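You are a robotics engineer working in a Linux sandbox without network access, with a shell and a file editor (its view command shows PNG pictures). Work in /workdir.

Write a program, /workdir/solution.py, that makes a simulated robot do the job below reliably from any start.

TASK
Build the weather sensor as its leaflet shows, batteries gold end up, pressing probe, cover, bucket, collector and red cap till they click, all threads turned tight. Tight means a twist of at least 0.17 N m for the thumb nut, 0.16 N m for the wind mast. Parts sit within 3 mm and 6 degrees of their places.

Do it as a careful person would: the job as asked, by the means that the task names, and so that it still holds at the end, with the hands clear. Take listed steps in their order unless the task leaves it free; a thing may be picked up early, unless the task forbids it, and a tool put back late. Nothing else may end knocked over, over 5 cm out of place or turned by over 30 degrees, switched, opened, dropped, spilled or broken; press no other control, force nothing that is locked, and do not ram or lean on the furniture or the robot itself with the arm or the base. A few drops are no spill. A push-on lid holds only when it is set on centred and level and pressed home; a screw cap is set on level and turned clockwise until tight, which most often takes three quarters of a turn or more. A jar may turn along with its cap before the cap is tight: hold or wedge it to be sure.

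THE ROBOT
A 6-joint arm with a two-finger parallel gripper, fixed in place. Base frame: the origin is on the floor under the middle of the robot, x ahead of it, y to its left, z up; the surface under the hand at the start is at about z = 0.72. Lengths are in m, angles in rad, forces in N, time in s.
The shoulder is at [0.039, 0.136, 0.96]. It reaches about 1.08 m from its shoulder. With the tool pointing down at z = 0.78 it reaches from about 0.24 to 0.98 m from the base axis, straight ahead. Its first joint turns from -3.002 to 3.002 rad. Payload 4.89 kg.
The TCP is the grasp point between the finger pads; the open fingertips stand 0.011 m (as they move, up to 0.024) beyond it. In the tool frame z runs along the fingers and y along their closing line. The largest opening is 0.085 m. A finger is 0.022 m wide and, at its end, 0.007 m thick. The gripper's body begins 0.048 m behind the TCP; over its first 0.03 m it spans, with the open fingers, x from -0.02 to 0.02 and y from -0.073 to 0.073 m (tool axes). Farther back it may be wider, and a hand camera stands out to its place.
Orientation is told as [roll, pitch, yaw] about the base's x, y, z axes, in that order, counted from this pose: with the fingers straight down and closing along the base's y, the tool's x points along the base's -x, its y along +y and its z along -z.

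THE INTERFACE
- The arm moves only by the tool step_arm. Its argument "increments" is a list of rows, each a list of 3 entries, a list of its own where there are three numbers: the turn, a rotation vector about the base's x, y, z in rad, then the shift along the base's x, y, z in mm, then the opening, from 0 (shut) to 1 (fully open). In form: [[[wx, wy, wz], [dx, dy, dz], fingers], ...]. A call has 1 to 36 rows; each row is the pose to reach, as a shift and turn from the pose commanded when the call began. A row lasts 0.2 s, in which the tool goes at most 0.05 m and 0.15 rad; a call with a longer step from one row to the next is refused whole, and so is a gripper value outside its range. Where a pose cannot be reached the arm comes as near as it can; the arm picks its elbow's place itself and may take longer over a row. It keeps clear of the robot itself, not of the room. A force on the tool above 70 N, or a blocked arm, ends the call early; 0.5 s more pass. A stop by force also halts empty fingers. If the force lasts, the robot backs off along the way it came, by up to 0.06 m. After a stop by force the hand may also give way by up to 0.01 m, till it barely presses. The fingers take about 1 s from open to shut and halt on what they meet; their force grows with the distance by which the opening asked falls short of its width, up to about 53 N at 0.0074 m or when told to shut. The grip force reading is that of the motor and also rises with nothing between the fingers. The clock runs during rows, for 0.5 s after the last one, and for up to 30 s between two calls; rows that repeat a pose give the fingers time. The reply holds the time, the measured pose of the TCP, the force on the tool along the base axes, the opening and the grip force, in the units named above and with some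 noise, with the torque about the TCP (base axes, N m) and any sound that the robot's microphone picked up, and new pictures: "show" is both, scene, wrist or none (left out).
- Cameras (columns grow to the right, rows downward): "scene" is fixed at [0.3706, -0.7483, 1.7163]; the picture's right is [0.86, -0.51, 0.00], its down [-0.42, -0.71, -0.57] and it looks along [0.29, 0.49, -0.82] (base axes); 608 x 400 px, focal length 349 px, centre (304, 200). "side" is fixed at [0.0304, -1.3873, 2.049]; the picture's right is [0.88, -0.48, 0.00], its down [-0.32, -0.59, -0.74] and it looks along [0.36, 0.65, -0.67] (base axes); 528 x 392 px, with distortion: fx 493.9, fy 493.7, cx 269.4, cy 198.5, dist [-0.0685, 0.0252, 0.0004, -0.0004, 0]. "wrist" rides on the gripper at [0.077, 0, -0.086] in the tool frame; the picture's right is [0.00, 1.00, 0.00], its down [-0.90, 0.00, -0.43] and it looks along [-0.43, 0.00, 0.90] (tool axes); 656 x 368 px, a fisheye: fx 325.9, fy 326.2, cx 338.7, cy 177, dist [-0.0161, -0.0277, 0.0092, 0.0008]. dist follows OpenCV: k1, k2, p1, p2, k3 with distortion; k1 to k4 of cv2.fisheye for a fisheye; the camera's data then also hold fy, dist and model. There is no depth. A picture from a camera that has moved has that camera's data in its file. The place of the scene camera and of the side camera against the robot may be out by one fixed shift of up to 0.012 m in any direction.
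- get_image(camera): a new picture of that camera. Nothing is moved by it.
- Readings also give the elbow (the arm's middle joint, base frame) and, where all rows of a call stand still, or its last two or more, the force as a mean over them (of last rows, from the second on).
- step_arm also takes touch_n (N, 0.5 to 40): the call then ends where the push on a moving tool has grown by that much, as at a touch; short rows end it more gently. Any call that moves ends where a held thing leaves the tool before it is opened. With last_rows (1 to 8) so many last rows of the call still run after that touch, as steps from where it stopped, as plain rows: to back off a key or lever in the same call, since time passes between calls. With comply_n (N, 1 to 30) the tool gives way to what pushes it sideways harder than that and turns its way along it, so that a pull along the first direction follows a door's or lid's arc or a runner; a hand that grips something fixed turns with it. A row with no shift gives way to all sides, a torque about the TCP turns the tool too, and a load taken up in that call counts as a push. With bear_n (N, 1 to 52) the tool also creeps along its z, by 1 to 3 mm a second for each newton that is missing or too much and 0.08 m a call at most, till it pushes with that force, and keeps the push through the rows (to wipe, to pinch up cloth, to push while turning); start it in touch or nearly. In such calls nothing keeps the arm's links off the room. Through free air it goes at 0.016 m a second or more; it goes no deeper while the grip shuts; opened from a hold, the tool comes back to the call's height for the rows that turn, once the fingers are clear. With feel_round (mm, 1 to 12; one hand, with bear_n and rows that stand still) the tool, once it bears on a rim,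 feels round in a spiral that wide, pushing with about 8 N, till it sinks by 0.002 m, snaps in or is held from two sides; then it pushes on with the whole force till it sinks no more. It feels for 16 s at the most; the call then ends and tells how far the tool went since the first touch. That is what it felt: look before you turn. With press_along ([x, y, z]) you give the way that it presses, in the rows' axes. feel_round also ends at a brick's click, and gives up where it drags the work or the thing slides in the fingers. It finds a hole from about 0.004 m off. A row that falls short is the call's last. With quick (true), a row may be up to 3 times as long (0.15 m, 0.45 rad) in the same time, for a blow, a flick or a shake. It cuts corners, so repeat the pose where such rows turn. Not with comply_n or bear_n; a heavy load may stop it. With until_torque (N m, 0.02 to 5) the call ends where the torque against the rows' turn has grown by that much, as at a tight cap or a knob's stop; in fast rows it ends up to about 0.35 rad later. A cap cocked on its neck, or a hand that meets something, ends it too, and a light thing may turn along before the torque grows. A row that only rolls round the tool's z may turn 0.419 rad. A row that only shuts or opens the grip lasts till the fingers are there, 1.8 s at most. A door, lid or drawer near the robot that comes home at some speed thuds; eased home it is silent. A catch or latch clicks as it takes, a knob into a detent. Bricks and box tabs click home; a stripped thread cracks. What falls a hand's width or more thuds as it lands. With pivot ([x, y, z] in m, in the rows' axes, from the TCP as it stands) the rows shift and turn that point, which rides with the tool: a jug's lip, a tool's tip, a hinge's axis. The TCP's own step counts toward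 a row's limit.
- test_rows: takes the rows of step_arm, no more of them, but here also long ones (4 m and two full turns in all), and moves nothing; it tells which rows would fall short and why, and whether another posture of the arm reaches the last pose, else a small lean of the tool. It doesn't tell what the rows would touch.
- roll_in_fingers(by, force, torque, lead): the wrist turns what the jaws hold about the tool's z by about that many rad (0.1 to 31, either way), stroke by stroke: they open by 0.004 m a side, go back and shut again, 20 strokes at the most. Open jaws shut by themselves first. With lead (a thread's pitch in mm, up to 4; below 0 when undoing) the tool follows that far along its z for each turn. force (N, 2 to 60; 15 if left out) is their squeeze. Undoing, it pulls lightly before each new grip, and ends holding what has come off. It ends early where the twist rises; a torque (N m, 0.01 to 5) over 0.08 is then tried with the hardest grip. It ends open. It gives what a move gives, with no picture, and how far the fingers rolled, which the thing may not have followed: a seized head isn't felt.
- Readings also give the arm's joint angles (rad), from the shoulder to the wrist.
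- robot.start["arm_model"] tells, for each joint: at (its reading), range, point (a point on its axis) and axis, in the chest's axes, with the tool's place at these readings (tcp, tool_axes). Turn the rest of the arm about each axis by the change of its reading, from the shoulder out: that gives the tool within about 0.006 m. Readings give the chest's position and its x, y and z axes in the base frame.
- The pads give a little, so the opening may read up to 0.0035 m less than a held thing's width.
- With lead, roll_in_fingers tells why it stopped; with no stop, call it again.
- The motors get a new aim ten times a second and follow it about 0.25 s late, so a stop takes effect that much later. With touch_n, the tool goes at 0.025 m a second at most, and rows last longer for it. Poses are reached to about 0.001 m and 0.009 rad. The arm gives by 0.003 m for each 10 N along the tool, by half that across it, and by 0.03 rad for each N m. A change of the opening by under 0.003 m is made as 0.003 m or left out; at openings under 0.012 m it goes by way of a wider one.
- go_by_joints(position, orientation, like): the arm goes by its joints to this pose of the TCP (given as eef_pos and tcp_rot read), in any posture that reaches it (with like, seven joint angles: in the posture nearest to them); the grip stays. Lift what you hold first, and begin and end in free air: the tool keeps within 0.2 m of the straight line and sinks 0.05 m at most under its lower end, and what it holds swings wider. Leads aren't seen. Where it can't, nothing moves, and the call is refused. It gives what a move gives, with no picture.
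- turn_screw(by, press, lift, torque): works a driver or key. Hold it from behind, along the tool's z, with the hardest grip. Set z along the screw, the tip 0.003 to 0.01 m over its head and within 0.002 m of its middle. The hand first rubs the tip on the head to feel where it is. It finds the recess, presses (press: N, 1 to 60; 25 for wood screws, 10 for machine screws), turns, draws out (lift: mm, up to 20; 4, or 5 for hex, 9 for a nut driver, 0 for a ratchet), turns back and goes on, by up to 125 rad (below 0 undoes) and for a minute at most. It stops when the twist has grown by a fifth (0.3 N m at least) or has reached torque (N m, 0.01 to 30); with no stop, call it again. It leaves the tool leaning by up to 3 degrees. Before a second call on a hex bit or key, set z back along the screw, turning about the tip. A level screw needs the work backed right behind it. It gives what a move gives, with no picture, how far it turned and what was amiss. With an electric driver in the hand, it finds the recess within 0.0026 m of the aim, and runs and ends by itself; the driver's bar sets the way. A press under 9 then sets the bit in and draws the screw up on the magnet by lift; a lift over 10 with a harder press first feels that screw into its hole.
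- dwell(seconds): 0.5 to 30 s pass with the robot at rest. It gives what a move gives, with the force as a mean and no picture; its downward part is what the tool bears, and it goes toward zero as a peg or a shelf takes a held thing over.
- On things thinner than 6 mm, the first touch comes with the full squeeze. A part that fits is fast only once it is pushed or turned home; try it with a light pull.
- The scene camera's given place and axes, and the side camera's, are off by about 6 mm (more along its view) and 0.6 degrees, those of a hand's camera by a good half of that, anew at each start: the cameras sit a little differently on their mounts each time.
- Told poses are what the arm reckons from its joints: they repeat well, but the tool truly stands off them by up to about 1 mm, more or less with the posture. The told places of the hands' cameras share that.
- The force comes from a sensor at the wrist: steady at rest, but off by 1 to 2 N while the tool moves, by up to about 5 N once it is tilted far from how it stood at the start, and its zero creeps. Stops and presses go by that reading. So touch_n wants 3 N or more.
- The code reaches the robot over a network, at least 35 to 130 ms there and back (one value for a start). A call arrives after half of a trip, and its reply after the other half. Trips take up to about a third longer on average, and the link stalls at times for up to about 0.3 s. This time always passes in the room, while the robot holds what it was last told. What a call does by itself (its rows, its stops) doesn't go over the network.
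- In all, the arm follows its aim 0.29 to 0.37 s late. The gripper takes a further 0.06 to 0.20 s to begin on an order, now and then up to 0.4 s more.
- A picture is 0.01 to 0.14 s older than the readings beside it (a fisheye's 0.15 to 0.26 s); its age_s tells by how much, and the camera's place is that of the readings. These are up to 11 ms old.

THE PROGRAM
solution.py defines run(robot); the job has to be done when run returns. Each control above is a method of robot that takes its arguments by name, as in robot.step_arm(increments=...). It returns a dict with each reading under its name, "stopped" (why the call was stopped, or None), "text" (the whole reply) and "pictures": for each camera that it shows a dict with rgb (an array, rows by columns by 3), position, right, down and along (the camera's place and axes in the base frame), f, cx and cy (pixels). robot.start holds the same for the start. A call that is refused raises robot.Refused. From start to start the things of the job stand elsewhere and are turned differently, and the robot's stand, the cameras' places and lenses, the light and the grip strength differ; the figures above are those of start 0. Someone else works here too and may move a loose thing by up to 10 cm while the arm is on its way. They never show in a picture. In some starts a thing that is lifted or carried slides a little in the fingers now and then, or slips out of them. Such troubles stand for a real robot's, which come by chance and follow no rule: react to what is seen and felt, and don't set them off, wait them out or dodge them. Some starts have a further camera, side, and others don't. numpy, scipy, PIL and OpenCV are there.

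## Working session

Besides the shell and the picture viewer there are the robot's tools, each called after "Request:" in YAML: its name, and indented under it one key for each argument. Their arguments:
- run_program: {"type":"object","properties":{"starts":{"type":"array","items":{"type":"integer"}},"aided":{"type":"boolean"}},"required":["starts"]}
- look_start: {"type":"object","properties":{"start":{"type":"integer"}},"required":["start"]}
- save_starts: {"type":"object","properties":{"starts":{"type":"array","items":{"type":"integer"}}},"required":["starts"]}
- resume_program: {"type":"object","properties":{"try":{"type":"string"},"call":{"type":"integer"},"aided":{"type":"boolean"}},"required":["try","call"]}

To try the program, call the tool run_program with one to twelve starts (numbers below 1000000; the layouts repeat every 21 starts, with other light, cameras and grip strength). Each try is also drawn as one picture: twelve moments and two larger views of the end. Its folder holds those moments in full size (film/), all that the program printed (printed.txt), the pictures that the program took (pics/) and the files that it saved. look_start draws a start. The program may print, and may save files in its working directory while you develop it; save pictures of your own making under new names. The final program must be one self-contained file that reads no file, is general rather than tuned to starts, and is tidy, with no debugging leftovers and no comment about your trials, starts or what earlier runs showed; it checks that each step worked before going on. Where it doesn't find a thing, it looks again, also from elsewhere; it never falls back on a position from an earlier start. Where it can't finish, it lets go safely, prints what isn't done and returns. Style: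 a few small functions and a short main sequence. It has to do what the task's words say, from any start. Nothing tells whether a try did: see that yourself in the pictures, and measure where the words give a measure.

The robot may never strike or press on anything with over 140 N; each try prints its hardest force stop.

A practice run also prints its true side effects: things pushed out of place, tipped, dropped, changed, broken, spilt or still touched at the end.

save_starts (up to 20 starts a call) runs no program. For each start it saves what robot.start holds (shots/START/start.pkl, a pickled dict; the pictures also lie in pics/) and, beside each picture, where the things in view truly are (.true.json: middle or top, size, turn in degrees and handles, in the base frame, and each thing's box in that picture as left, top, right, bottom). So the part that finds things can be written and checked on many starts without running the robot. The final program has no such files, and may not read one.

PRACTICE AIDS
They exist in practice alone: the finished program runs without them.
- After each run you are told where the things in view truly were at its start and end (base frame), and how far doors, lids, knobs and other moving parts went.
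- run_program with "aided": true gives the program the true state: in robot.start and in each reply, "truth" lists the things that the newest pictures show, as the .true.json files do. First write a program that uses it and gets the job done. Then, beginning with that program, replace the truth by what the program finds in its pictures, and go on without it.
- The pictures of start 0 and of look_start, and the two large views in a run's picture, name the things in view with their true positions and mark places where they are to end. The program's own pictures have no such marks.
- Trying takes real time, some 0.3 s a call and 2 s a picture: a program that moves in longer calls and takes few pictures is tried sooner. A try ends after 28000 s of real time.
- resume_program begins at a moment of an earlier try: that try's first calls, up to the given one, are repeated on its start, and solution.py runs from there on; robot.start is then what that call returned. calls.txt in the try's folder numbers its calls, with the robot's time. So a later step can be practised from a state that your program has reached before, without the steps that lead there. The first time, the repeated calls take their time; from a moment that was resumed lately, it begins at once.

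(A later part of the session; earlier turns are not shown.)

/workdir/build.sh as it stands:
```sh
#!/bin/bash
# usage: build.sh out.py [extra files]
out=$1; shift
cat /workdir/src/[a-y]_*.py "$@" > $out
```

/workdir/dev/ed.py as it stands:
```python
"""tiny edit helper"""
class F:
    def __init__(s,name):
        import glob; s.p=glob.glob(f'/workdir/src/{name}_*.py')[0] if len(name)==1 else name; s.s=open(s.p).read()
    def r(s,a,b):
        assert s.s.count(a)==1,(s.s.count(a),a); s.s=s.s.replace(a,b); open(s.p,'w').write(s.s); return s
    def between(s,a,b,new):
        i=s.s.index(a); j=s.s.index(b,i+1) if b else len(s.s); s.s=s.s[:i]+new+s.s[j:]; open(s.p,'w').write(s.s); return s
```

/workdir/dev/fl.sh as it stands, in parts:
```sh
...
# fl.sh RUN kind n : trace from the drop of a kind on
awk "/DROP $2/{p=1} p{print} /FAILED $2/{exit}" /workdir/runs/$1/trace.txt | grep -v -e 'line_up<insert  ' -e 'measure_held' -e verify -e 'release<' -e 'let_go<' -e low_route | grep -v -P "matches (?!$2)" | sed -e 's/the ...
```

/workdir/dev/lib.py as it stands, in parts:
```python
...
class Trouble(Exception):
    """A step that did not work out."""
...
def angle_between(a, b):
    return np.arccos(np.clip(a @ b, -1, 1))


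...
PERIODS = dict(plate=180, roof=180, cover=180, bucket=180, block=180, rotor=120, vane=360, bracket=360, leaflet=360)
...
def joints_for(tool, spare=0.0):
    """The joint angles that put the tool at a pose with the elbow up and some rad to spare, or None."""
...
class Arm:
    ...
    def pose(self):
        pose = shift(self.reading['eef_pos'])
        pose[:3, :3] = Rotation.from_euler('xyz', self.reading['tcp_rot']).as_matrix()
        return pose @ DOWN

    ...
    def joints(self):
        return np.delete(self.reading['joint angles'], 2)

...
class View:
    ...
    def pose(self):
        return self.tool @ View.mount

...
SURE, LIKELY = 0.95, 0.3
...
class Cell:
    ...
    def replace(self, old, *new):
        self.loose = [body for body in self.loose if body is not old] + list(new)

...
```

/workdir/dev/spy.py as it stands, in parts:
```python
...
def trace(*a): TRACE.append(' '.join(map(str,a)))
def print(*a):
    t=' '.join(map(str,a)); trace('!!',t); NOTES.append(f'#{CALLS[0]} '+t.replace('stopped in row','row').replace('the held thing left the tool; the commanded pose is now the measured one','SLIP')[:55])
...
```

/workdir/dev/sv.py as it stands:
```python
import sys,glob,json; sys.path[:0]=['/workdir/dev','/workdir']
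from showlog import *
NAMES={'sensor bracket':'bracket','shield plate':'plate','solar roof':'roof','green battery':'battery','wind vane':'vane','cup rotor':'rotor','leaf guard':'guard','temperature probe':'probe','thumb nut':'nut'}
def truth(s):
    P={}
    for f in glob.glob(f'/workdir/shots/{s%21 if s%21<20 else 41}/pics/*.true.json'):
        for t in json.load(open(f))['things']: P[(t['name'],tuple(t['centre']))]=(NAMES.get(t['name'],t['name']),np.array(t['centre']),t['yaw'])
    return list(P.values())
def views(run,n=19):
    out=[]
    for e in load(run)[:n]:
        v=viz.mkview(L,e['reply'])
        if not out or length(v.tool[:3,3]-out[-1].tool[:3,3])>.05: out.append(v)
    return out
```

```bash
cd /workdir; awk '/== 16 mast/{p=1} p' runs/024_start78/trace.txt | grep -e inspected -e drag\  -e pick\  -e '^!!' -e set_down\  | grep -v '^  #' | sed "s/[(']//g" | cut -c1-120 | tail -n +16 | head -36; cat dev/p1.py; grep -h -e '^ drag' runs/019*/trace.txt runs/020*/trace.txt runs/024*/trace.txt | awk '{print $2}' | sort | uniq -c; grep -l '^ drag' runs/019*/trace.txt runs/020*/trace.txt runs/024*/trace.txt
```

```text
 drag mast 1023.8,-273.1,53.1) [164.2, 30.0, -180.0] [-106.   30.]
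  inspected mast [1009.0, -297.0, 733.0] [-0.38, -0.93, -0.03] pic 451 []
!! mast: the mast cannot be taken
  inspected mast [1008.0, -296.0, 733.0] [-0.38, -0.92, -0.03] pic 472 []
 drag mast 1015.5,-271.6,53.1) [164.1, 30.0, 180.0] [-106.   30.]
  inspected mast [1001.0, -294.0, 733.0] [-0.36, -0.93, -0.03] pic 477 []
 drag mast 1007.4,-269.5,53.1) [164.1, 30.0, 180.0] [-106.   30.]
  inspected mast [987.0, -291.0, 733.0] [-0.32, -0.95, -0.03] pic 482 []
 drag mast 992.5,-265.6,53.1) [164.1, 30.0, 180.0] [-67.  19.]
  inspected mast [969.0, -285.0, 733.0] [-0.27, -0.96, -0.03] pic 487 []
 drag mast 973.2,-259.7,53.1) [164.1, 30.0, 180.0] [-38.  11.]
  inspected mast [961.0, -283.0, 733.0] [-0.24, -0.97, -0.03] pic 492 []
 drag mast 964.7,-257.2,53.1) [164.1, 30.0, 180.0] [-38.  11.]
  inspected mast [945.0, -278.0, 733.0] [-0.19, -0.98, -0.03] pic 497 []
 drag mast 947.8,-252.4,53.1) [164.1, 30.0, 180.0] [-38.  11.]
  inspected mast [933.0, -274.0, 733.0] [-0.16, -0.99, -0.03] pic 502 []
 pick mast r=0.915 up=-0 lean=0 open=42 hold=22
  set_down mast 899.7,-151.7,16.7) [40.6, 88.2, 180.0]
  inspected mast [820.0, -219.0, 733.0] [-0.75, -0.66, -0.03] pic 509 []
 pick mast r=0.791 up=-0 lean=40 open=42 hold=22
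  set_down mast 820.0,-220.0,1.0) [-98.7, 0.0, -0.0]
  inspected mast [820.0, -219.0, 826.0] [0.0, 0.0, 1.0] pic 516 []
!! mast: the mast cannot be taken
 pick mast r=0.791 up=1 lean=0 open=20 hold=11.8
 pick vane r=0.679 up=1 lean=0 open=42 hold=21.8
 pick rotor r=0.726 up=1 lean=0 open=41 hold=21.2
 pick cap r=0.589 up=1 lean=0 open=38 hold=17.6
"""offline planner study on detected worlds"""
import sys,time; sys.path.insert(0,'/workdir/dev')
from sv import *
class R: start=pickle.load(open('/workdir/shots/0/start.pkl','rb'))
def at(cell,tool,w):
    cell.arm.reading={**cell.arm.reading,'joint angles':np.insert(joints_for(tool),2,0),'opening':w}; cell.arm.aim=tool
def carried(cell,part,g,goal):
    cell.replace(part); cell.held=part.at(inverse(g.tool)@part.pose); at(cell,backed(g.tool,.022),g.hold.width*MM); t=time.time()
    r=low_route(cell,goal@inverse(cell.held.pose)); cell.held=None; STAT.append((time.time()-t,len(r) if r else 0)); return '' if r else '^'
def study(cell,steps):
  out=[]
  for step in steps:
    seated=thing(step.kind,step.seat(cell)); ways=mounting_ways(cell,seated); parts=[b for b in cell.loose if b.kind==step.kind]
    if not parts: out.append(f'{step.kind}:MISSING'); continue
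    part=min(parts,key=lambda body:(not any(mounting_grasps(cell,body,cell.others(body),ways)),length(body.middle-seated.middle)))
    r=length(part.middle[:2]-SHOULDER[:2]); n=''
    for _ in range(5):
        g=next(mounting_grasps(cell,part,cell.others(part),ways),None)
        if g: n+=carried(cell,part,g[0],raised(seated.pose@g[1],(step.mouth-step.place[2]+20)*MM)); break
        if plan:=regrasp_plan(cell,part,partial(is_handy,cell,cell.others(part),ways)):
            n+=f"[{angle_between(plan[1].pose[:3,2],Z)/DEG:.0f}/{np.arccos(min(1,-plan[0].tool[2,2]))/DEG:.0f}]"+carried(cell,part,plan[0],raised(plan[1].pose,.018)); part=plan[1]
            if .1<part.pose[2,2]<.99: part=laid(part.at(plumb(part.pose[:3,2])@part.pose),part.middle[:2],cell.level)
            cell.loose.append(part)
        elif plan:=drag_plan(cell,part,cell.others(part)): n+=f'D{length(plan[1][:3,3])*1e3:.0f}'; new=part.at(plan[1]@part.pose); cell.replace(part,new); part=new
        elif plan:=clearing_plan(cell,part): n+='C'+plan[0].kind+carried(cell,plan[0],plan[1],raised(plan[2].pose,.018)); cell.loose.append(plan[2])
        else: n+='FAIL'; break
    if n and n!='[0/40]': out.append(f'{step.kind[:5]}@{r:.2f}:{n}')
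    cell.replace(part); cell.built.append(seated)
  return out
def world(s):
    W=pickle.load(open(f'/workdir/v/world{s}.pkl','rb')); cell=Cell(R); cell.edge=W['edge']; T=[thing(*t) for t in W['things']]
    cell.built=[t for t in T if t.kind=='bracket']; cell.loose=[t for t in T if t.kind!='bracket']; return cell
STAT=[]
if __name__=='__main__':
  for s in sys.argv[1:]:
    t0=time.time(); cell=world(s.rstrip('uf'))
    if s[-1] in 'uf':
        cell.loose=[laid(b.at(b.pose@turn(np.r_[RESTS[b.kind][-1 if s[-1]=='u' else 0],0]*DEG)),b.middle[:2],cell.level) if b.kind in RESTS and b.upright else b for b in cell.loose]
    out=study(cell,STEPS); print(s,f'{time.time()-t0:.0f}s',np.max(STAT,0).round(1),' '.join(out),flush=True)
      2 bucket
     14 mast
      1 nut
     14 plate
      4 probe
runs/019_start1/trace.txt
runs/019_start10/trace.txt
runs/019_start12/trace.txt
runs/019_start15/trace.txt
runs/019_start16/trace.txt
runs/019_start3/trace.txt
runs/020_start5/trace.txt
runs/024_start64/trace.txt
runs/024_start66/trace.txt
runs/024_start73/trace.txt
runs/024_start75/trace.txt
runs/024_start76/trace.txt
runs/024_start78/trace.txt
runs/024_start79/trace.txt
```

```bash
cd /workdir; sed -n '/== 0 probe/,/== 1 plate/p' runs/024_start66/trace.txt | grep -v -e measure_held -e low_route -e verify -e hollow -e find_bracket -e 'line_up' -e 'let_go<' | grep -v -P 'matches (?!probe)' | sed "s/[(']//g; s/ Tz=[-0-9.]*//" | cut -c1-150 | head -64
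```

```text
== 0 probe at call 55 real 374s cpu 69s rss 460
  matches probe [, 0.8, 505, 156, 0), , -0.05, 497, 134, 0), , -0.09, 534, 159, 0), , -0.26, 499, 179, 0), , -0.43, 528, 131, 0)]
  propped probe -0.03 501.4,157.3,8.1) [-117.8, -61.9, -89.0] pic 30
  inspected probe [505.0, 156.0, 728.0] [-0.89, 0.46, 0.0] pic 30 []
 drag probe 516.8,151.9,42.6) [-91.9, 20.0, -180.0] [-12.  38.]
  fit approach probe q=0.59 moved [-0.3, -0.3, 0.0, 0.0, -0.0, 0.2] pic 31
  #68 drag<fetch  t=176 516.7,135.4,89.3) F=[0.1, -1.6, -1.0] w=0.0 g=34
  #69 drag<fetch  t=178 516.8,152.2,50.4) F=[0.3, -1.2, 0.0] w=0.0 g=34
  #70 drag<fetch {touch_n: 5} t=179 517.0,152.2,41.9) F=[0.5, -1.1, 0.2] w=0.0 g=34 stopped in row 5: TOUCH
  #71 drag<fetch {bear_n: 9, press_along: [0, 0, -1]} t=182 503.8,189.4,29.9) F=[0.6, -1.0, -0.5] w=0.0 g=34
  #72 drag<fetch  t=184 503.0,172.9,91.7) F=[0.6, -0.6, -1.0] w=0.0 g=35
  matches probe [, 1.01, 508, 162, 0)]
  inspected probe [508.0, 162.0, 728.0] [-0.93, 0.36, 0.0] pic 35 []
 drag probe 518.2,156.7,42.6) [-171.2, 30.0, 180.0] [-13.  38.]
  fit approach probe q=0.44 moved [0.6, 0.2, 0.0, 0.0, 0.0, 0.1] pic 36
  #84 drag<fetch  t=216 493.8,153.1,85.9) F=[-0.4, -0.3, -0.8] w=0.0 g=40
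  #85 drag<fetch  t=218 519.0,157.8,50.7) F=[0.0, -0.9, 0.0] w=0.0 g=39
  #86 drag<fetch {touch_n: 5} t=220 518.4,157.6,41.7) F=[-0.2, 0.3, 0.9] w=0.0 g=39 stopped in row 5: TOUCH
  #87 drag<fetch {bear_n: 9, press_along: [0, 0, -1]} t=223 506.6,195.1,30.0) F=[0.2, -0.8, -0.5] w=0.0 g=39
  #88 drag<fetch  t=224 481.6,191.5,87.8) F=[0.2, -0.5, -1.5] w=0.0 g=39
  matches probe [, 0.44, 507, 169, 0), , -0.02, 556, 167, 0), , -0.24, 507, 145, 0), , -0.31, 513, 189, 0), , -0.43, 485, 156, 0), , -1.01, 532, 139, 
  propped probe 0.43 535.2,158.2,7.9) [68.8, -30.0, -90.0] pic 40
  inspected probe [507.0, 169.0, 728.0] [-0.93, 0.36, 0.0] pic 40 []
 pick probe r=0.478 up=0 lean=40 open=24 hold=15.9
  fit approach probe q=0.00 moved [0.0, 0.0, 0.0, 0.0, 0.0, 0.0] pic 41
!! probe: the probe is not where it was
  matches probe [, 1.12, 536, 181, 0)]
  matches probe [, 1.03, 536, 182, 0)]
  inspected probe [536.0, 182.0, 728.0] [-0.83, 0.56, 0.0] pic 63 []
== 0 probe at call 145 real 694s cpu 149s rss 476
  matches probe [, 1.03, 536, 181, 0)]
  inspected probe [536.0, 181.0, 728.0] [-0.83, 0.56, 0.0] pic 67 []
 pick probe r=0.509 up=0 lean=15 open=24 hold=15.9
  fit approach probe q=0.59 moved [0.2, -0.0, 0.0, -0.0, 0.0, -0.1] pic 68
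  #157 seize<pick  t=419 547.6,173.6,52.0) F=[0.7, -0.8, 0.6] w=23.6 g=0
  #158 seize<pick {touch_n: 5} t=422 542.2,177.2,28.2) F=[0.8, -1.5, 0.3] w=23.6 g=0
  #159 seize<pick  t=423 542.2,177.2,28.3) F=[0.7, -1.3, 0.7] w=16.0 g=49
  fit seize probe q=0.29 moved [0.5, 0.1, 0.1, -0.0, -0.0, 0.1] pic 69
  #161 pick<relocate  t=425 547.3,174.0,49.4) F=[0.5, -0.9, -0.2] w=16.0 g=49
  set_down probe 817.9,-105.0,8.4) [125.6, 90.0, 0.0]
  #164 set_down<relocate  t=433 804.1,-86.6,36.5) F=[0.4, -1.0, 0.2] w=16.0 g=49
  #165 set_down<relocate {touch_n: 3} t=435 804.2,-86.6,28.2) F=[0.8, -0.9, 0.4] w=16.0 g=48 stopped in row 7: TOUCH
  #166 release<set_down  t=437 804.1,-86.5,28.1) F=[0.1, -0.9, 0.1] w=24.4 g=0
  #167 release<set_down  t=438 811.9,-96.7,76.9) F=[0.1, -0.6, -0.7] w=24.4 g=0
  matches probe [, 1.03, 802, -78, 0)]
  inspected probe [802.0, -78.0, 728.0] [-0.59, 0.81, 0.0] pic 74 []
 pick probe r=0.746 up=0 lean=40 open=36 hold=15.9
  fit approach probe q=0.28 moved [1.6, -1.3, 0.0, 0.0, 0.0, 1.3] pic 75
!! probe: the probe is not where it was
  matches probe [, 0.98, 802, -78, 0)]
== 0 probe at call 212 real 901s cpu 215s rss 486
  matches probe [, 0.93, 802, -78, 0), , 0.04, 836, -105, 0), , -0.06, 822, -119, 0), , -0.15, 784, -87, 0), , -0.15, 811, -59, 0)]
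  inspected probe [802.0, -78.0, 728.0] [-0.59, 0.81, 0.0] pic 95 []
 pick probe r=0.746 up=0 lean=40 open=36 hold=15.9
  fit approach probe q=0.29 moved [0.3, -0.2, 0.0, -0.0, 0.0, 0.7] pic 96
!! probe: the probe is not where it was
  matches probe [, 0.99, 802, -78, 0)]
== 0 probe at call 258 real 1080s cpu 279s rss 486
  matches probe [, 0.95, 802, -78, 0), , 0.08, 829, -114, 0), , 0.01, 825, -74, 0), , -0.08, 789, -92, 0)]
  inspected probe [802.0, -78.0, 728.0] [-0.58, 0.81, 0.0] pic 117 []
 pick probe r=0.746 up=0 lean=40 open=36 hold=15.9
  fit approach probe q=0.30 moved [1.4, -1.4, 0.0, 0.0, -0.0, 1.3] pic 118
  #270 seize<pick  t=726 789.8,-61.9,46.8) F=[-0.4, 1.3, 1.6] w=36.4 g=0
  #271 seize<pick {touch_n: 5} t=728 799.2,-74.2,27.5) F=[0.1, 1.5, 1.7] w=36.4 g=0
```

```bash
cd /workdir; python - <<'E'
import re,glob,collections
low=[]; allq=collections.defaultdict(list)
for f in sorted(glob.glob('runs/0[12][0-9]*/trace.txt')):
    if int(f[5:8])<17: continue
    T=open(f).read().split('\n')
    for i,l in enumerate(T):
        m=re.match(r'  fit approach (\w+) q=([\d.]+) moved (.*) pic (\d+)',l)
        if m:
            q=float(m[2]); allq[m[1]].append(q)
            if q<.4:
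                nxt=next((x for x in T[i+1:i+8] if x.startswith('!!') or 'fit seize' in x),'')
                low.append((q,f[5:-10].replace('start',''),m[1],m[4],[round(v) for v in eval(m[3])[:2]],nxt[2:34].strip()))
import numpy as np
print({k:(len(v),round(float(np.percentile([x for x in v if x>.2],5)),2)) for k,v in allq.items()})
print(sum(l[0]<.06 for l in low),'below .06')
for l in sorted(low):
    if l[0]>=.06: print(*l)
E
for r in 019_start1 019_start10 019_start12 019_start15 019_start16 019_start3 020_start5 024_start64 024_start73 024_start75 024_start76 024_start79; do echo -n "$r: "; grep -e '^ drag' -e '^  inspected' runs/$r/trace.txt | grep -A1 '^ drag' | grep -v '^--' | python -c "
import sys,re
L=sys.stdin.read().split('\n'); o=[]
for a,b in zip(L,L[1:]):
    if a.startswith(' drag') and 'inspected' in b:
        p=eval(re.search(r'\(.*?\)',a)[0]); m=[float(x) for x in re.search(r'\[([^\]]*)\]$',a)[1].split()]; q=eval(re.search(r'\[.*?\]',b)[0])
        o.append(f'{a.split()[1]} ask({m[0]:.0f},{m[1]:.0f}) got({q[0]-p[0]:.0f},{q[1]-p[1]:.0f})')
print('; '.join(o[:4]))"; done
```

```text
{'probe': (129, 0.32), 'plate': (337, 0.62), 'roof': (51, 0.77), 'nut': (105, 0.61), 'battery': (156, 0.52), 'cover': (95, 0.56), 'bucket': (116, 0.48), 'collector': (77, 0.82), 'guard': (65, 0.64), 'mast': (137, 0.53), 'vane': (55, 0.54), 'rotor': (69, 0.62), 'cap': (45, 0.47)}
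25 below .06
0.07 021_35 mast 670 [0, -3] mast: the mast is not where it
0.1 021_27 guard 587 [0, -2] guard: the guard is not where i
0.1 021_41 vane 547 [1, 1] vane: the vane is not where it
0.11 021_41 vane 582 [-1, 0] vane: the vane is not where it
0.13 021_41 vane 617 [-1, 0] vane: the vane is not where it
0.28 024_66 probe 75 [2, -1] probe: the probe is not where i
0.29 024_66 probe 96 [0, 0] probe: the probe is not where i
0.3 021_41 probe 59 [1, 4] fit seize probe q=0.24 moved [-1
0.3 024_66 probe 118 [1, -1] fit seize probe q=0.17 moved [-1
0.31 019_13 probe 38 [0, -3] fit seize probe q=0.19 moved [0.
0.31 021_29 probe 31 [1, -2] fit seize probe q=0.25 moved [-1
0.32 019_3 probe 38 [2, -1] fit seize probe q=0.20 moved [1.
0.32 021_32 probe 65 [4, -1] fit seize probe q=0.23 moved [-0
0.32 024_76 probe 75 [0, 0] fit seize probe q=0.22 moved [-0
0.35 020_8 probe 31 [1, -1] fit seize probe q=0.15 moved [1.
0.35 024_80 probe 38 [1, -2] fit seize probe q=0.20 moved [-0
019_start1: 
019_start10: 
019_start12: 
019_start15: 
019_start16: 
019_start3: 
020_start5: 
024_start64: bucket ask(14,37) got(18,45)
024_start73: plate ask(-31,-25) got(-28,-20); plate ask(-44,-55) got(-39,-50)
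024_start75: plate ask(-160,8) got(-152,7); nut ask(-40,6) got(-37,7)
024_start76: probe ask(-35,20) got(9,9); probe ask(-35,20) got(9,8)
024_start79: plate ask(-77,-78) got(-74,-76)
```

```bash
cd /workdir; PYTHONPATH=dev python - <<'E'
from ed import F
F('f').r('''            x, y, z = place[:3, 1]
            if abs(z) < (0.5 if part.kind in PERIODS or abs(place[2, 2]) > 0.8 else 0.14):
''','''            x, y, z = place[:3, 1]
            if abs(z) < (0.5 if not rolls else 0.3 if hold.width > 20 else 0.14):
''').r('''with its frame: y along the jaws, x level."""
''','''with its frame: y along the jaws, x level."""
    rolls = part.kind not in PERIODS and abs(part.pose[2, 2]) < 0.8
''').r('''    joints = joints_for(grasp.tool)
    return 6 * angle_between(-grasp.tool[:3, 2], Z) + 0.25 * abs(joints[5]) + 5 * max(0, 0.4 - joints[2])
''','''    joints, lean = joints_for(grasp.tool), angle_between(-grasp.tool[:3, 2], Z)
    return 6 * (lean + abs(grasp.tool[2, 1])) + 0.25 * abs(joints[5]) + 5 * max(0, 0.4 - joints[2])
''')
F('h').r('''    if share < 0.3:
        raise Trouble(f'the {part.kind} is not where it was')''','''    if share < FAINT:
        raise Trouble(f'the {part.kind} is not where it was')''')
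F('i').r('if share < 0.45:','if share < FAINT:')
F('e').r('SURE, LIKELY = 0.95, 0.3','SURE, LIKELY, FAINT = 0.95, 0.3, 0.2')
E
./build.sh dev/lib.py; cd dev; (timeout 560 python p1.py 0 1 2 3 4 5 6 7 8 9 10 > ../v/p1a.txt 2>&1 &  timeout 560 python p1.py 15 11 12 13 14 16 17 18 19 20 > ../v/p1b.txt 2>&1; wait); cat ../v/p1a.txt ../v/p1b.txt
```

```text
0 15s [ 1.5 29. ] probe@0.61:[90/0][0/40] rotor@0.94:[0/15] cap@0.79:[0/15]
1 15s [ 1.5 34. ] probe@0.67:[90/0][0/40] plate@0.98:[0/15] roof@0.92:[0/15] nut@0.94:[0/15] cover@0.55:[90/0][0/40] bucke@0.85:D40[90/15][0/40] mast@0.85:[0/42]
2 14s [ 1.5 35. ] roof@0.62:[0/30] bucke@0.51:[90/15][0/40] cap@0.76:[0/15]^
3 13s [ 1.5 35. ] probe@0.47:D40[0/40] plate@1.04:D40[0/30] plate@0.97:D40[0/15] nut@0.92:[0/15] mast@0.99:[92/30][0/40]
4 12s [ 1.5 35. ] probe@0.54:[90/0][0/40]
5 13s [ 1.5 35. ] plate@0.70:D40 cover@0.82:[90/0][0/40] bucke@0.74:[90/0][0/40]
6 12s [ 1.5 35. ] cover@0.44:[90/0][0/40] bucke@0.57:[90/30][0/40]
7 10s [ 1.5 40. ] nut@0.96:[0/15]
8 14s [ 1.5 40. ] 
9 13s [ 1.5 40. ] probe@0.82:[90/0][0/40] mast@0.78:[0/42] cap@0.75:[0/30]
10 15s [ 1.5 40. ] plate@0.99:D40[0/15] plate@0.98:CmastD70 cap@0.81:[0/15]
15 13s [ 0.8 34. ] probe@0.74:[90/0][0/40] plate@0.95:D40 nut@0.99:[0/15] guard@0.95:[0/15] mast@1.04:D70[0/42]
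11 13s [ 0.8 38. ] probe@0.65:[90/0][0/40] bucke@0.49:[90/0][0/40] mast@0.99:[92/15][0/40]
12 18s [ 0.8 40. ] probe@0.92:[90/0][0/40] plate@1.06:CmastD160 roof@0.95:[0/15] nut@1.02:D40[0/15] batte@0.92:[0/15] bucke@0.52:[90/0][0/40]
13 15s [ 0.8 43. ] probe@0.63:[90/0][0/40] mast@0.77:[0/42] rotor@0.93:[0/15] cap@0.55:[0/15]
14 16s [ 0.8 43. ] cap@0.69:[0/15]
16 13s [ 1.5 43. ] plate@0.96:D110 nut@0.99:[0/30]
17 11s [ 1.5 43. ] probe@0.87:[90/0][0/40] plate@0.92:[0/15] roof@1.00:[0/30] bucke@0.87:[90/15][0/40]
18 11s [ 1.5 43. ] plate@0.97:[0/15] bucke@0.64:[90/0][0/40]
19 14s [ 1.5 43. ] 
20 17s [ 1.5 43. ] plate@0.94:[0/30] nut@0.95:[0/15] bucke@0.51:[90/0][0/40] cap@0.75:[0/15]
```

```bash
cd /workdir; sed -i 's/    for _ in range(8):\n        for grasp, twist/XX/' src/h_handle.py; PYTHONPATH=dev python - <<'E'
from ed import F
F('h').r('''    for _ in range(8):
        for grasp, twist''','''    for _ in range(14):
        for grasp, twist''')
E
sed -n '/== 17 vane/,/== 18 rotor/p' runs/024_start66/trace.txt | grep -v -e low_route -e verify -e hollow -e find_bracket -e 'let_go<' -e 'line_up<' | grep -v -P 'matches (?!vane)' | sed "s/[(']//g; s/ Tz=[-0-9.]*//; s/the tool went since the first touch/went/; s/stopped in row [0-9]*: //" | grep -v 'measure_held.*q=0.[0-3]' | cut -c1-190 | head -75
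```

```text
== 17 vane at call 831 real 3479s cpu 361s rss 486
 pick vane r=0.470 up=1 lean=0 open=42 hold=21.8
  fit approach vane q=0.61 moved [0.7, 0.1, 0.0, 0.0, 0.0, -0.4] pic 268
  #834 seize<pick  t=2365 528.6,-39.3,61.1) F=[0.3, 0.5, 0.1] w=41.6 g=0
  #835 seize<pick {touch_n: 5} t=2367 529.0,-39.7,36.4) F=[-0.1, 1.1, 0.0] w=41.6 g=0
  #836 seize<pick  t=2369 529.0,-39.6,36.3) F=[-0.1, 1.0, -0.3] w=20.8 g=49
  fit seize vane q=0.48 moved [0.6, 0.5, -0.0, 0.0, -0.0, 0.2] pic 269
  #838 pick<fetch  t=2371 528.8,-39.7,59.1) F=[-0.2, 0.5, -0.9] w=20.8 g=49
  fit measure_held vane q=0.50 moved [-0.2, -0.1, -0.0, 0.0, -0.1, -0.1] pic 270
  fit measure_held vane q=0.65 moved [2.7, -0.3, -3.8, 0.0, 0.4, -0.2] pic 270
  fit measure_held vane q=0.63 moved [1.3, -0.3, -4.9, 0.0, 3.4, -0.3] pic 270
  fit insert bracket q=0.77 moved [-0.7, -0.0, 0.0, 0.0, 0.0, -0.1] pic 270
  #848 slide_home<insert {touch_n: 5} t=2390 706.8,251.8,256.5) F=[1.1, 5.3, -2.5] w=20.8 g=49 TOUCH
  #849 slide_home<insert {bear_n: 8, feel_round: 3} t=2401 707.1,254.7,206.6) F=[-0.6, 1.4, 1.0] w=20.8 g=49 went: [0.0002, 0.003, -0.028] it sank and bears again, or is held from two sides
  #850 slide_home<insert {touch_n: 5} t=2402 707.1,254.8,206.6) F=[-0.6, 0.5, 0.4] w=20.8 g=49 TOUCH
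  #851 slide_home<insert {bear_n: 8, feel_round: 3} t=2410 706.0,255.7,206.8) F=[4.5, 0.5, -0.5] w=20.8 g=48 went: [-0.0009, 0.0008, 0.0001] it sank and bears again, or is held from two side
   foot False [-0.4, 4.3, 4.9, -0.2, -0.4, -0.2]
  #852 draw_out<insert  t=2412 705.5,255.7,294.9) F=[-0.3, 0.4, -1.0] w=20.8 g=49
  fit measure_held vane q=0.67 moved [0.1, -0.0, -0.0, 0.0, 0.2, 0.0] pic 271
  fit measure_held vane q=0.66 moved [0.5, -0.0, -0.4, 0.0, 0.5, 0.1] pic 271
  fit measure_held vane q=0.68 moved [-0.1, 0.0, -3.8, 0.0, 0.4, 0.0] pic 271
  fit measure_held vane q=0.49 moved [2.3, 0.0, -3.8, 0.0, 5.0, 0.0] pic 271
  fit insert bracket q=0.75 moved [0.2, -0.0, 0.0, 0.0, 0.0, -0.0] pic 271
  #862 slide_home<insert {touch_n: 5} t=2426 706.6,251.8,251.3) F=[1.3, 5.2, -2.5] w=20.8 g=49 TOUCH
  #863 slide_home<insert {bear_n: 8, feel_round: 3} t=2438 707.0,256.0,206.9) F=[-0.9, 1.1, 1.8] w=20.8 g=49 went: [0.0003, 0.0041, -0.0276] it sank and bears again, or is held from two side
  #864 slide_home<insert {touch_n: 5} t=2439 707.0,256.1,206.9) F=[-0.4, 0.8, 0.9] w=20.8 g=49 TOUCH
  #865 slide_home<insert {bear_n: 8, feel_round: 3} t=2445 706.3,255.5,206.7) F=[1.0, 2.2, -0.2] w=20.8 g=49 went: [-0.0009, -0.0006, -0.0001] it sank and bears again, or is held from two si
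   foot False [-0.3, 3.4, 4.8, -1.5, -0.4, -0.0]
  #866 draw_out<insert  t=2448 706.0,255.4,295.2) F=[0.2, 0.7, -0.7] w=20.8 g=49
  fit measure_held vane q=0.67 moved [0.1, -0.0, -0.0, 0.0, 0.2, 0.0] pic 272
  fit measure_held vane q=0.67 moved [0.6, -0.0, -0.5, 0.0, 0.7, 0.1] pic 272
  fit measure_held vane q=0.66 moved [0.1, -0.0, -4.0, 0.0, 0.6, 0.0] pic 272
  fit measure_held vane q=0.51 moved [2.9, 0.0, -3.7, -0.0, 6.4, 0.0] pic 272
  fit insert bracket q=0.86 moved [-0.4, -0.0, 0.0, 0.0, 0.0, 0.1] pic 272
  #876 slide_home<insert {touch_n: 5} t=2463 706.1,252.2,234.4) F=[0.2, 1.7, 0.6] w=20.8 g=49 TOUCH
  #877 slide_home<insert {bear_n: 8, feel_round: 3} t=2469 706.4,254.5,206.5) F=[0.2, 1.7, 1.6] w=20.8 g=49 went: [0.0003, 0.0023, -0.0278] it sank and bears again, or is held from two sides
  #878 slide_home<insert {touch_n: 5} t=2470 706.5,254.6,206.5) F=[-0.1, 1.2, 1.6] w=20.8 g=49 TOUCH
  #879 slide_home<insert {bear_n: 8, feel_round: 3} t=2484 707.4,256.1,206.5) F=[-1.9, -0.7, 0.5] w=20.8 g=49 went: [0.0008, 0.0016, -0.0001] it sank and bears again, or is held from two sid
   foot False [0.7, 4.9, 4.7, 0.2, 0.5, -0.7]
  #880 draw_out<insert  t=2486 707.9,256.4,294.3) F=[-0.5, 0.5, -0.6] w=20.8 g=48
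  fit measure_held vane q=0.66 moved [0.0, 0.0, -0.0, 0.0, 0.1, 0.0] pic 273
  fit measure_held vane q=0.67 moved [0.6, 0.0, -0.6, 0.0, 0.5, 0.1] pic 273
  fit measure_held vane q=0.66 moved [-0.1, 0.0, -3.9, 0.0, 0.3, 0.0] pic 273
  fit measure_held vane q=0.50 moved [2.6, 0.0, -4.2, -0.0, 5.5, 0.0] pic 273
  fit insert bracket q=0.81 moved [0.3, -0.0, 0.0, 0.0, 0.0, -0.1] pic 273
  #890 slide_home<insert {touch_n: 5} t=2500 706.7,251.8,265.1) F=[1.4, 5.9, -2.2] w=20.8 g=48 TOUCH
  #891 slide_home<insert {bear_n: 8, feel_round: 3} t=2506 707.2,252.1,234.3) F=[-0.3, 1.0, 1.9] w=20.8 g=49 went: [0.0004, 0.0003, -0.0154] it sank and bears again, or is held from two side
  #892 slide_home<insert {touch_n: 5} t=2507 707.2,252.1,234.3) F=[-0.4, 1.0, 1.3] w=20.8 g=49 TOUCH
  #893 slide_home<insert {bear_n: 8, feel_round: 3} t=2515 707.0,254.6,206.6) F=[-0.2, 1.2, 1.1] w=20.8 g=49 went: [-0.0001, 0.0025, -0.0279] it sank and bears again, or is held from two sid
  #894 slide_home<insert {touch_n: 5} t=2516 707.0,254.7,206.6) F=[-0.3, 0.9, 1.1] w=20.8 g=48 TOUCH
  #895 slide_home<insert {bear_n: 8, feel_round: 3} t=2523 705.8,255.5,206.5) F=[5.5, 1.0, -0.6] w=20.8 g=49 went: [-0.0011, 0.0009, 0.0] it sank and bears again, or is held from two sides
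   foot False [-0.7, 4.3, 4.7, 0.2, -0.2, 0.0]
  #896 draw_out<insert  t=2526 704.8,255.8,294.7) F=[-0.3, 0.9, -1.2] w=20.8 g=49
!! vane: the vane does not go on
  set_down vane 529.4,-39.0,0.5) [-86.7, 0.0, 0.0]
  fit measure_held vane q=0.53 moved [-0.1, 0.0, 0.0, -0.0, -0.0, 0.0] pic 274
  fit measure_held vane q=0.63 moved [-1.6, 0.1, 1.7, -0.0, -0.5, 0.1] pic 274
  fit measure_held vane q=0.64 moved [-1.9, 0.2, -1.9, -0.0, -0.6, 0.2] pic 274
  fit measure_held vane q=0.40 moved [-4.1, 0.2, -2.3, 0.0, -4.3, 0.3] pic 274
  fit measure_held vane q=0.45 moved [-7.0, 0.0, -0.5, -0.0, -5.7, -0.1] pic 274
  #899 set_down<let_go  t=2534 528.3,-42.1,40.5) F=[-0.3, 0.7, -0.3] w=20.8 g=49
  #900 set_down<let_go {touch_n: 3} t=2535 528.7,-42.0,36.2) F=[-0.3, 0.7, 0.6] w=20.8 g=49 TOUCH
  #901 release<set_down  t=2537 528.7,-42.0,36.2) F=[0.0, 0.7, 0.5] w=42.0 g=0
  #902 release<set_down  t=2538 528.4,-41.2,86.0) F=[-0.6, 1.1, -0.5] w=42.0 g=0
  matches vane [, 1.28, 529, -46, 1)]
== 17 vane at call 940 real 4094s cpu 405s rss 486
 pick vane r=0.471 up=1 lean=0 open=42 hold=21.8
  fit approach vane q=0.57 moved [0.5, -0.0, 0.0, 0.0, 0.0, -0.6] pic 293
  #944 seize<pick  t=2640 528.7,-42.5,61.8) F=[0.0, 1.1, 0.6] w=42.0 g=0
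  #945 seize<pick {touch_n: 5} t=2642 528.4,-42.4,36.8) F=[-0.3, 0.3, 0.0] w=42.0 g=0
  #946 seize<pick  t=2644 528.4,-42.4,36.8) F=[0.2, 0.4, 0.0] w=20.8 g=49
  fit seize vane q=0.44 moved [0.2, -0.3, 0.0, -0.0, 0.0, 0.1] pic 294
  #948 pick<fetch  t=2647 528.6,-42.5,58.4) F=[0.1, 0.9, -0.9] w=20.8 g=49
  fit measure_held vane q=0.53 moved [-0.1, -0.0, -0.0, 0.0, -0.0, -0.1] pic 295
  fit measure_held vane q=0.63 moved [2.3, -0.2, -1.4, 0.1, 3.8, -0.3] pic 295
```

```bash
cd /workdir; python dev/showlog.py 024_start66 269 270 full; cp v/a.png v/b.png; python - <<'E'
import re,glob,collections
# how often measure_held accepted a slide, by kind and direction
R=collections.defaultdict(list); N=collections.Counter()
for f in sorted(glob.glob('runs/02[0134]*/trace.txt')+glob.glob('runs/019*/trace.txt')):
    T=[re.match(r'  fit measure_held (\w+) q=([\d.]+) moved (.*) pic (\d+)',l) for l in open(f)]; T=[m for m in T if m]
    for i in range(0,len(T)-4,5):
        g=T[i:i+5]
        if len({m[4] for m in g})>1: break
        sc=[max(float(g[0][2]),.23)]+[float(m[2])-d for m,d in zip(g[1:],(.12,.32,.32,.32))]; k=max(range(5),key=lambda j:sc[j]); N[g[0][1]]+=1
        if k:
            mv=eval(g[k][3]); R[g[0][1]].append(f"{f[6:8]}_{f[14:-10]}:{g[0][4]} q{g[0][2]}>{g[k][2]} x{mv[0]} z{mv[2]+4*(k-1):.1f} p{mv[4]}")
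for k in N: print(k,N[k],len(R[k]),'|'.join(R[k][:14]))
E
```

```text
probe 66 21 20_0:40 q0.35>0.53 x-1.7 z1.5 p0.3|20_11:40 q0.03>0.45 x-2.0 z2.3 p0.2|20_18:33 q0.23>0.67 x-2.0 z1.8 p0.7|20_20:33 q0.24>0.75 x0.3 z-0.1 p-0.9|20_4:33 q0.39>0.72 x0.3 z-0.7 p0.1|20_4:40 q0.35>0.55 x-2.8 z3.2 p-1.5|20_4:47 q0.43>0.56 x0.4 z-0.1 p0.7|20_6:33 q0.06>0.53 x-2.1 z2.2 p-0.5|20_9:40 q0.17>0.58 x-1.4 z1.4 p0.5|21_25:65 q0.04>0.38 x-1.7 z1.1 p0.2|21_35:60 q0.35>0.48 x-2.0 z1.8 p0.2|21_40:33 q0.20>0.44 x-0.9 z0.9 p0.5|21_41:61 q0.05>0.58 x2.0 z-1.4 p-1.3|24_64:40 q0.20>0.42 x-0.1 z0.4 p0.2
plate 188 5 20_6:57 q0.06>0.82 x-5.7 z0.3 p-0.2|20_6:61 q0.06>0.77 x3.8 z0.7 p1.0|24_75:59 q0.06>0.77 x3.5 z0.5 p0.7|24_78:77 q0.34>0.50 x-0.2 z-0.2 p-1.8|24_78:243 q0.42>0.54 x-0.1 z-0.5 p-0.8
roof 27 0 
nut 58 2 20_11:79 q0.62>0.76 x-0.7 z0.9 p-0.6|24_78:296 q0.01>0.62 x-1.2 z-1.4 p-0.4
battery 94 18 20_18:91 q0.27>0.42 x1.2 z-0.9 p1.1|20_8:104 q0.33>0.49 x0.7 z-0.8 p-0.1|21_25:359 q0.31>0.49 x-2.0 z5.3 p-5.3|21_25:373 q0.30>0.46 x1.2 z-1.1 p0.8|21_27:317 q0.24>0.41 x1.3 z-1.1 p0.9|21_29:333 q0.30>0.45 x-0.7 z1.1 p0.6|21_29:368 q0.28>0.42 x-1.1 z3.6 p-3.1|21_29:382 q0.33>0.46 x0.6 z0.1 p0.9|21_32:401 q0.31>0.46 x1.0 z-0.8 p0.6|21_32:409 q0.26>0.44 x0.1 z0.1 p0.2|21_39:271 q0.19>0.49 x-0.3 z0.5 p0.7|21_40:350 q0.33>0.46 x-0.9 z1.7 p1.7|24_64:178 q0.35>0.50 x1.1 z-0.8 p1.0|24_75:128 q0.31>0.44 x1.2 z-0.6 p1.2
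cover 54 15 20_0:129 q0.52>0.65 x-0.1 z0.8 p0.1|20_4:99 q0.59>0.73 x-0.6 z0.5 p-0.7|20_5:134 q0.51>0.71 x0.1 z0.9 p1.4|20_8:135 q0.01>0.47 x1.0 z3.7 p-2.6|20_8:142 q0.13>0.75 x-0.4 z7.0 p0.9|21_25:418 q0.53>0.69 x0.7 z-1.0 p1.1|21_27:385 q0.54>0.67 x-1.0 z0.7 p-0.1|21_41:373 q0.58>0.82 x-0.3 z0.1 p1.0|24_64:193 q0.59>0.74 x0.1 z0.7 p1.7|24_73:130 q0.59>0.74 x0.2 z0.9 p2.0|24_75:136 q0.44>0.88 x0.1 z-0.1 p-2.0|24_75:143 q0.57>0.72 x0.4 z0.6 p1.9|24_76:136 q0.47>0.60 x0.2 z1.0 p0.7|24_78:348 q0.40>0.64 x1.1 z2.9 p2.8
bucket 77 47 20_0:144 q0.38>0.87 x-1.7 z1.8 p-1.7|20_11:114 q0.57>0.84 x-1.6 z1.2 p-2.1|20_11:121 q0.48>0.76 x-1.0 z1.9 p-0.1|20_18:114 q0.45>0.92 x-0.9 z1.8 p-0.3|20_18:121 q0.41>0.89 x-1.8 z1.9 p-1.9|20_2:196 q0.49>0.90 x-0.8 z1.4 p0.5|20_2:203 q0.42>0.85 x-2.2 z2.3 p-2.2|20_2:210 q0.67>0.84 x-0.2 z0.8 p0.1|20_20:114 q0.45>0.91 x-0.8 z1.9 p-1.1|20_20:121 q0.42>0.88 x-1.6 z1.7 p-1.7|20_4:114 q0.66>0.90 x-1.5 z1.6 p-1.4|20_5:142 q0.45>0.92 x-0.7 z1.7 p-0.6|20_5:149 q0.42>0.91 x-1.8 z1.7 p-1.7|20_5:156 q0.66>0.84 x-0.7 z1.1 p-0.8
collector 41 11 21_32:492 q0.63>0.84 x-0.2 z0.7 p-0.3|21_35:519 q0.09>0.74 x-5.1 z-4.4 p-2.6|21_39:417 q0.61>0.94 x-0.9 z1.3 p-2.4|21_39:424 q0.74>0.90 x-0.2 z0.7 p-0.2|23_44:79 q0.61>0.87 x-0.9 z0.2 p-2.5|23_47:109 q0.53>0.93 x-0.2 z-0.9 p0.2|23_47:116 q0.57>0.94 x-0.8 z-0.2 p-2.7|23_50:174 q0.57>0.92 x-1.2 z0.5 p-3.0|23_55:91 q0.14>0.65 x-2.0 z-1.3 p0.9|23_55:98 q0.52>0.89 x-0.4 z0.4 p-2.3|24_66:242 q0.69>0.82 x-0.2 z0.5 p-0.3
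guard 28 7 20_0:159 q0.69>0.82 x-0.0 z-0.5 p0.4|20_4:129 q0.65>0.79 x0.1 z-0.8 p0.2|23_46:48 q0.67>0.81 x-0.0 z-0.6 p0.7|23_47:174 q0.65>0.79 x-0.0 z-0.8 p0.6|23_50:246 q0.53>0.85 x-0.3 z-0.3 p1.0|24_76:155 q0.67>0.83 x-0.0 z-0.8 p0.8|24_78:407 q0.59>0.72 x-0.1 z-0.4 p0.8
mast 72 20 20_11:147 q0.59>0.81 x-0.2 z0.7 p0.5|20_11:154 q0.39>0.83 x-0.6 z0.9 p-0.3|20_20:144 q0.44>0.77 x-0.7 z1.4 p-0.3|20_4:137 q0.56>0.70 x-0.2 z1.5 p-0.4|20_8:173 q0.57>0.81 x-0.4 z0.5 p-0.3|21_27:629 q0.33>0.77 x-0.8 z1.6 p-0.2|21_29:743 q0.28>0.80 x-0.7 z1.7 p-0.2|21_32:531 q0.29>0.46 x-0.1 z3.5 p-0.8|21_40:531 q0.47>0.82 x-0.3 z0.9 p-0.2|21_41:512 q0.34>0.83 x-0.7 z1.7 p-0.2|23_46:125 q0.70>0.86 x-0.2 z-0.1 p-0.4|23_61:263 q0.26>0.61 x-1.1 z2.5 p-0.1|23_61:302 q0.71>0.84 x-0.3 z0.4 p-0.1|24_64:243 q0.33>0.80 x-0.5 z1.3 p-0.2
vane 31 9 20_18:155 q0.53>0.67 x2.0 z-1.1 p3.3|20_2:263 q0.43>0.64 x1.3 z-0.5 p2.7|20_20:155 q0.51>0.65 x1.7 z-1.3 p3.6|20_5:183 q0.54>0.69 x1.1 z-0.5 p2.6|21_25:552 q0.50>0.63 x1.5 z-0.7 p3.1|21_32:566 q0.45>0.60 x2.1 z-1.2 p3.2|23_46:129 q0.51>0.67 x1.9 z-1.0 p3.1|23_49:332 q0.38>0.51 x-2.0 z2.8 p0.5|24_66:270 q0.50>0.65 x2.7 z-3.8 p0.4
rotor 48 2 20_4:152 q0.47>0.68 x1.2 z-1.1 p0.6|20_9:178 q0.51>0.66 x1.0 z-1.2 p1.1
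cap 31 19 20_0:193 q0.40>0.75 x1.5 z-1.1 p2.5|20_0:200 q0.39>0.54 x0.0 z-0.9 p0.5|20_11:173 q0.33>0.57 x1.2 z-1.9 p1.2|20_2:271 q0.22>0.66 x0.9 z-1.5 p2.3|20_20:163 q0.38>0.74 x1.8 z-1.4 p3.0|20_4:156 q0.37>0.57 x0.8 z-1.8 p1.3|20_5:191 q0.43>0.62 x1.0 z-1.7 p0.9|20_8:192 q0.40>0.61 x1.2 z-1.9 p0.9|21_29:828 q0.48>0.69 x0.4 z-1.6 p-2.4|23_46:168 q0.52>0.79 x1.5 z-2.2 p1.5|23_46:175 q0.36>0.63 x1.4 z-2.3 p1.1|24_73:180 q0.41>0.76 x0.7 z-1.3 p2.1|24_75:193 q0.40>0.61 x1.0 z-1.6 p0.7|24_76:196 q0.40>0.67 x1.7 z-2.6 p1.3
```

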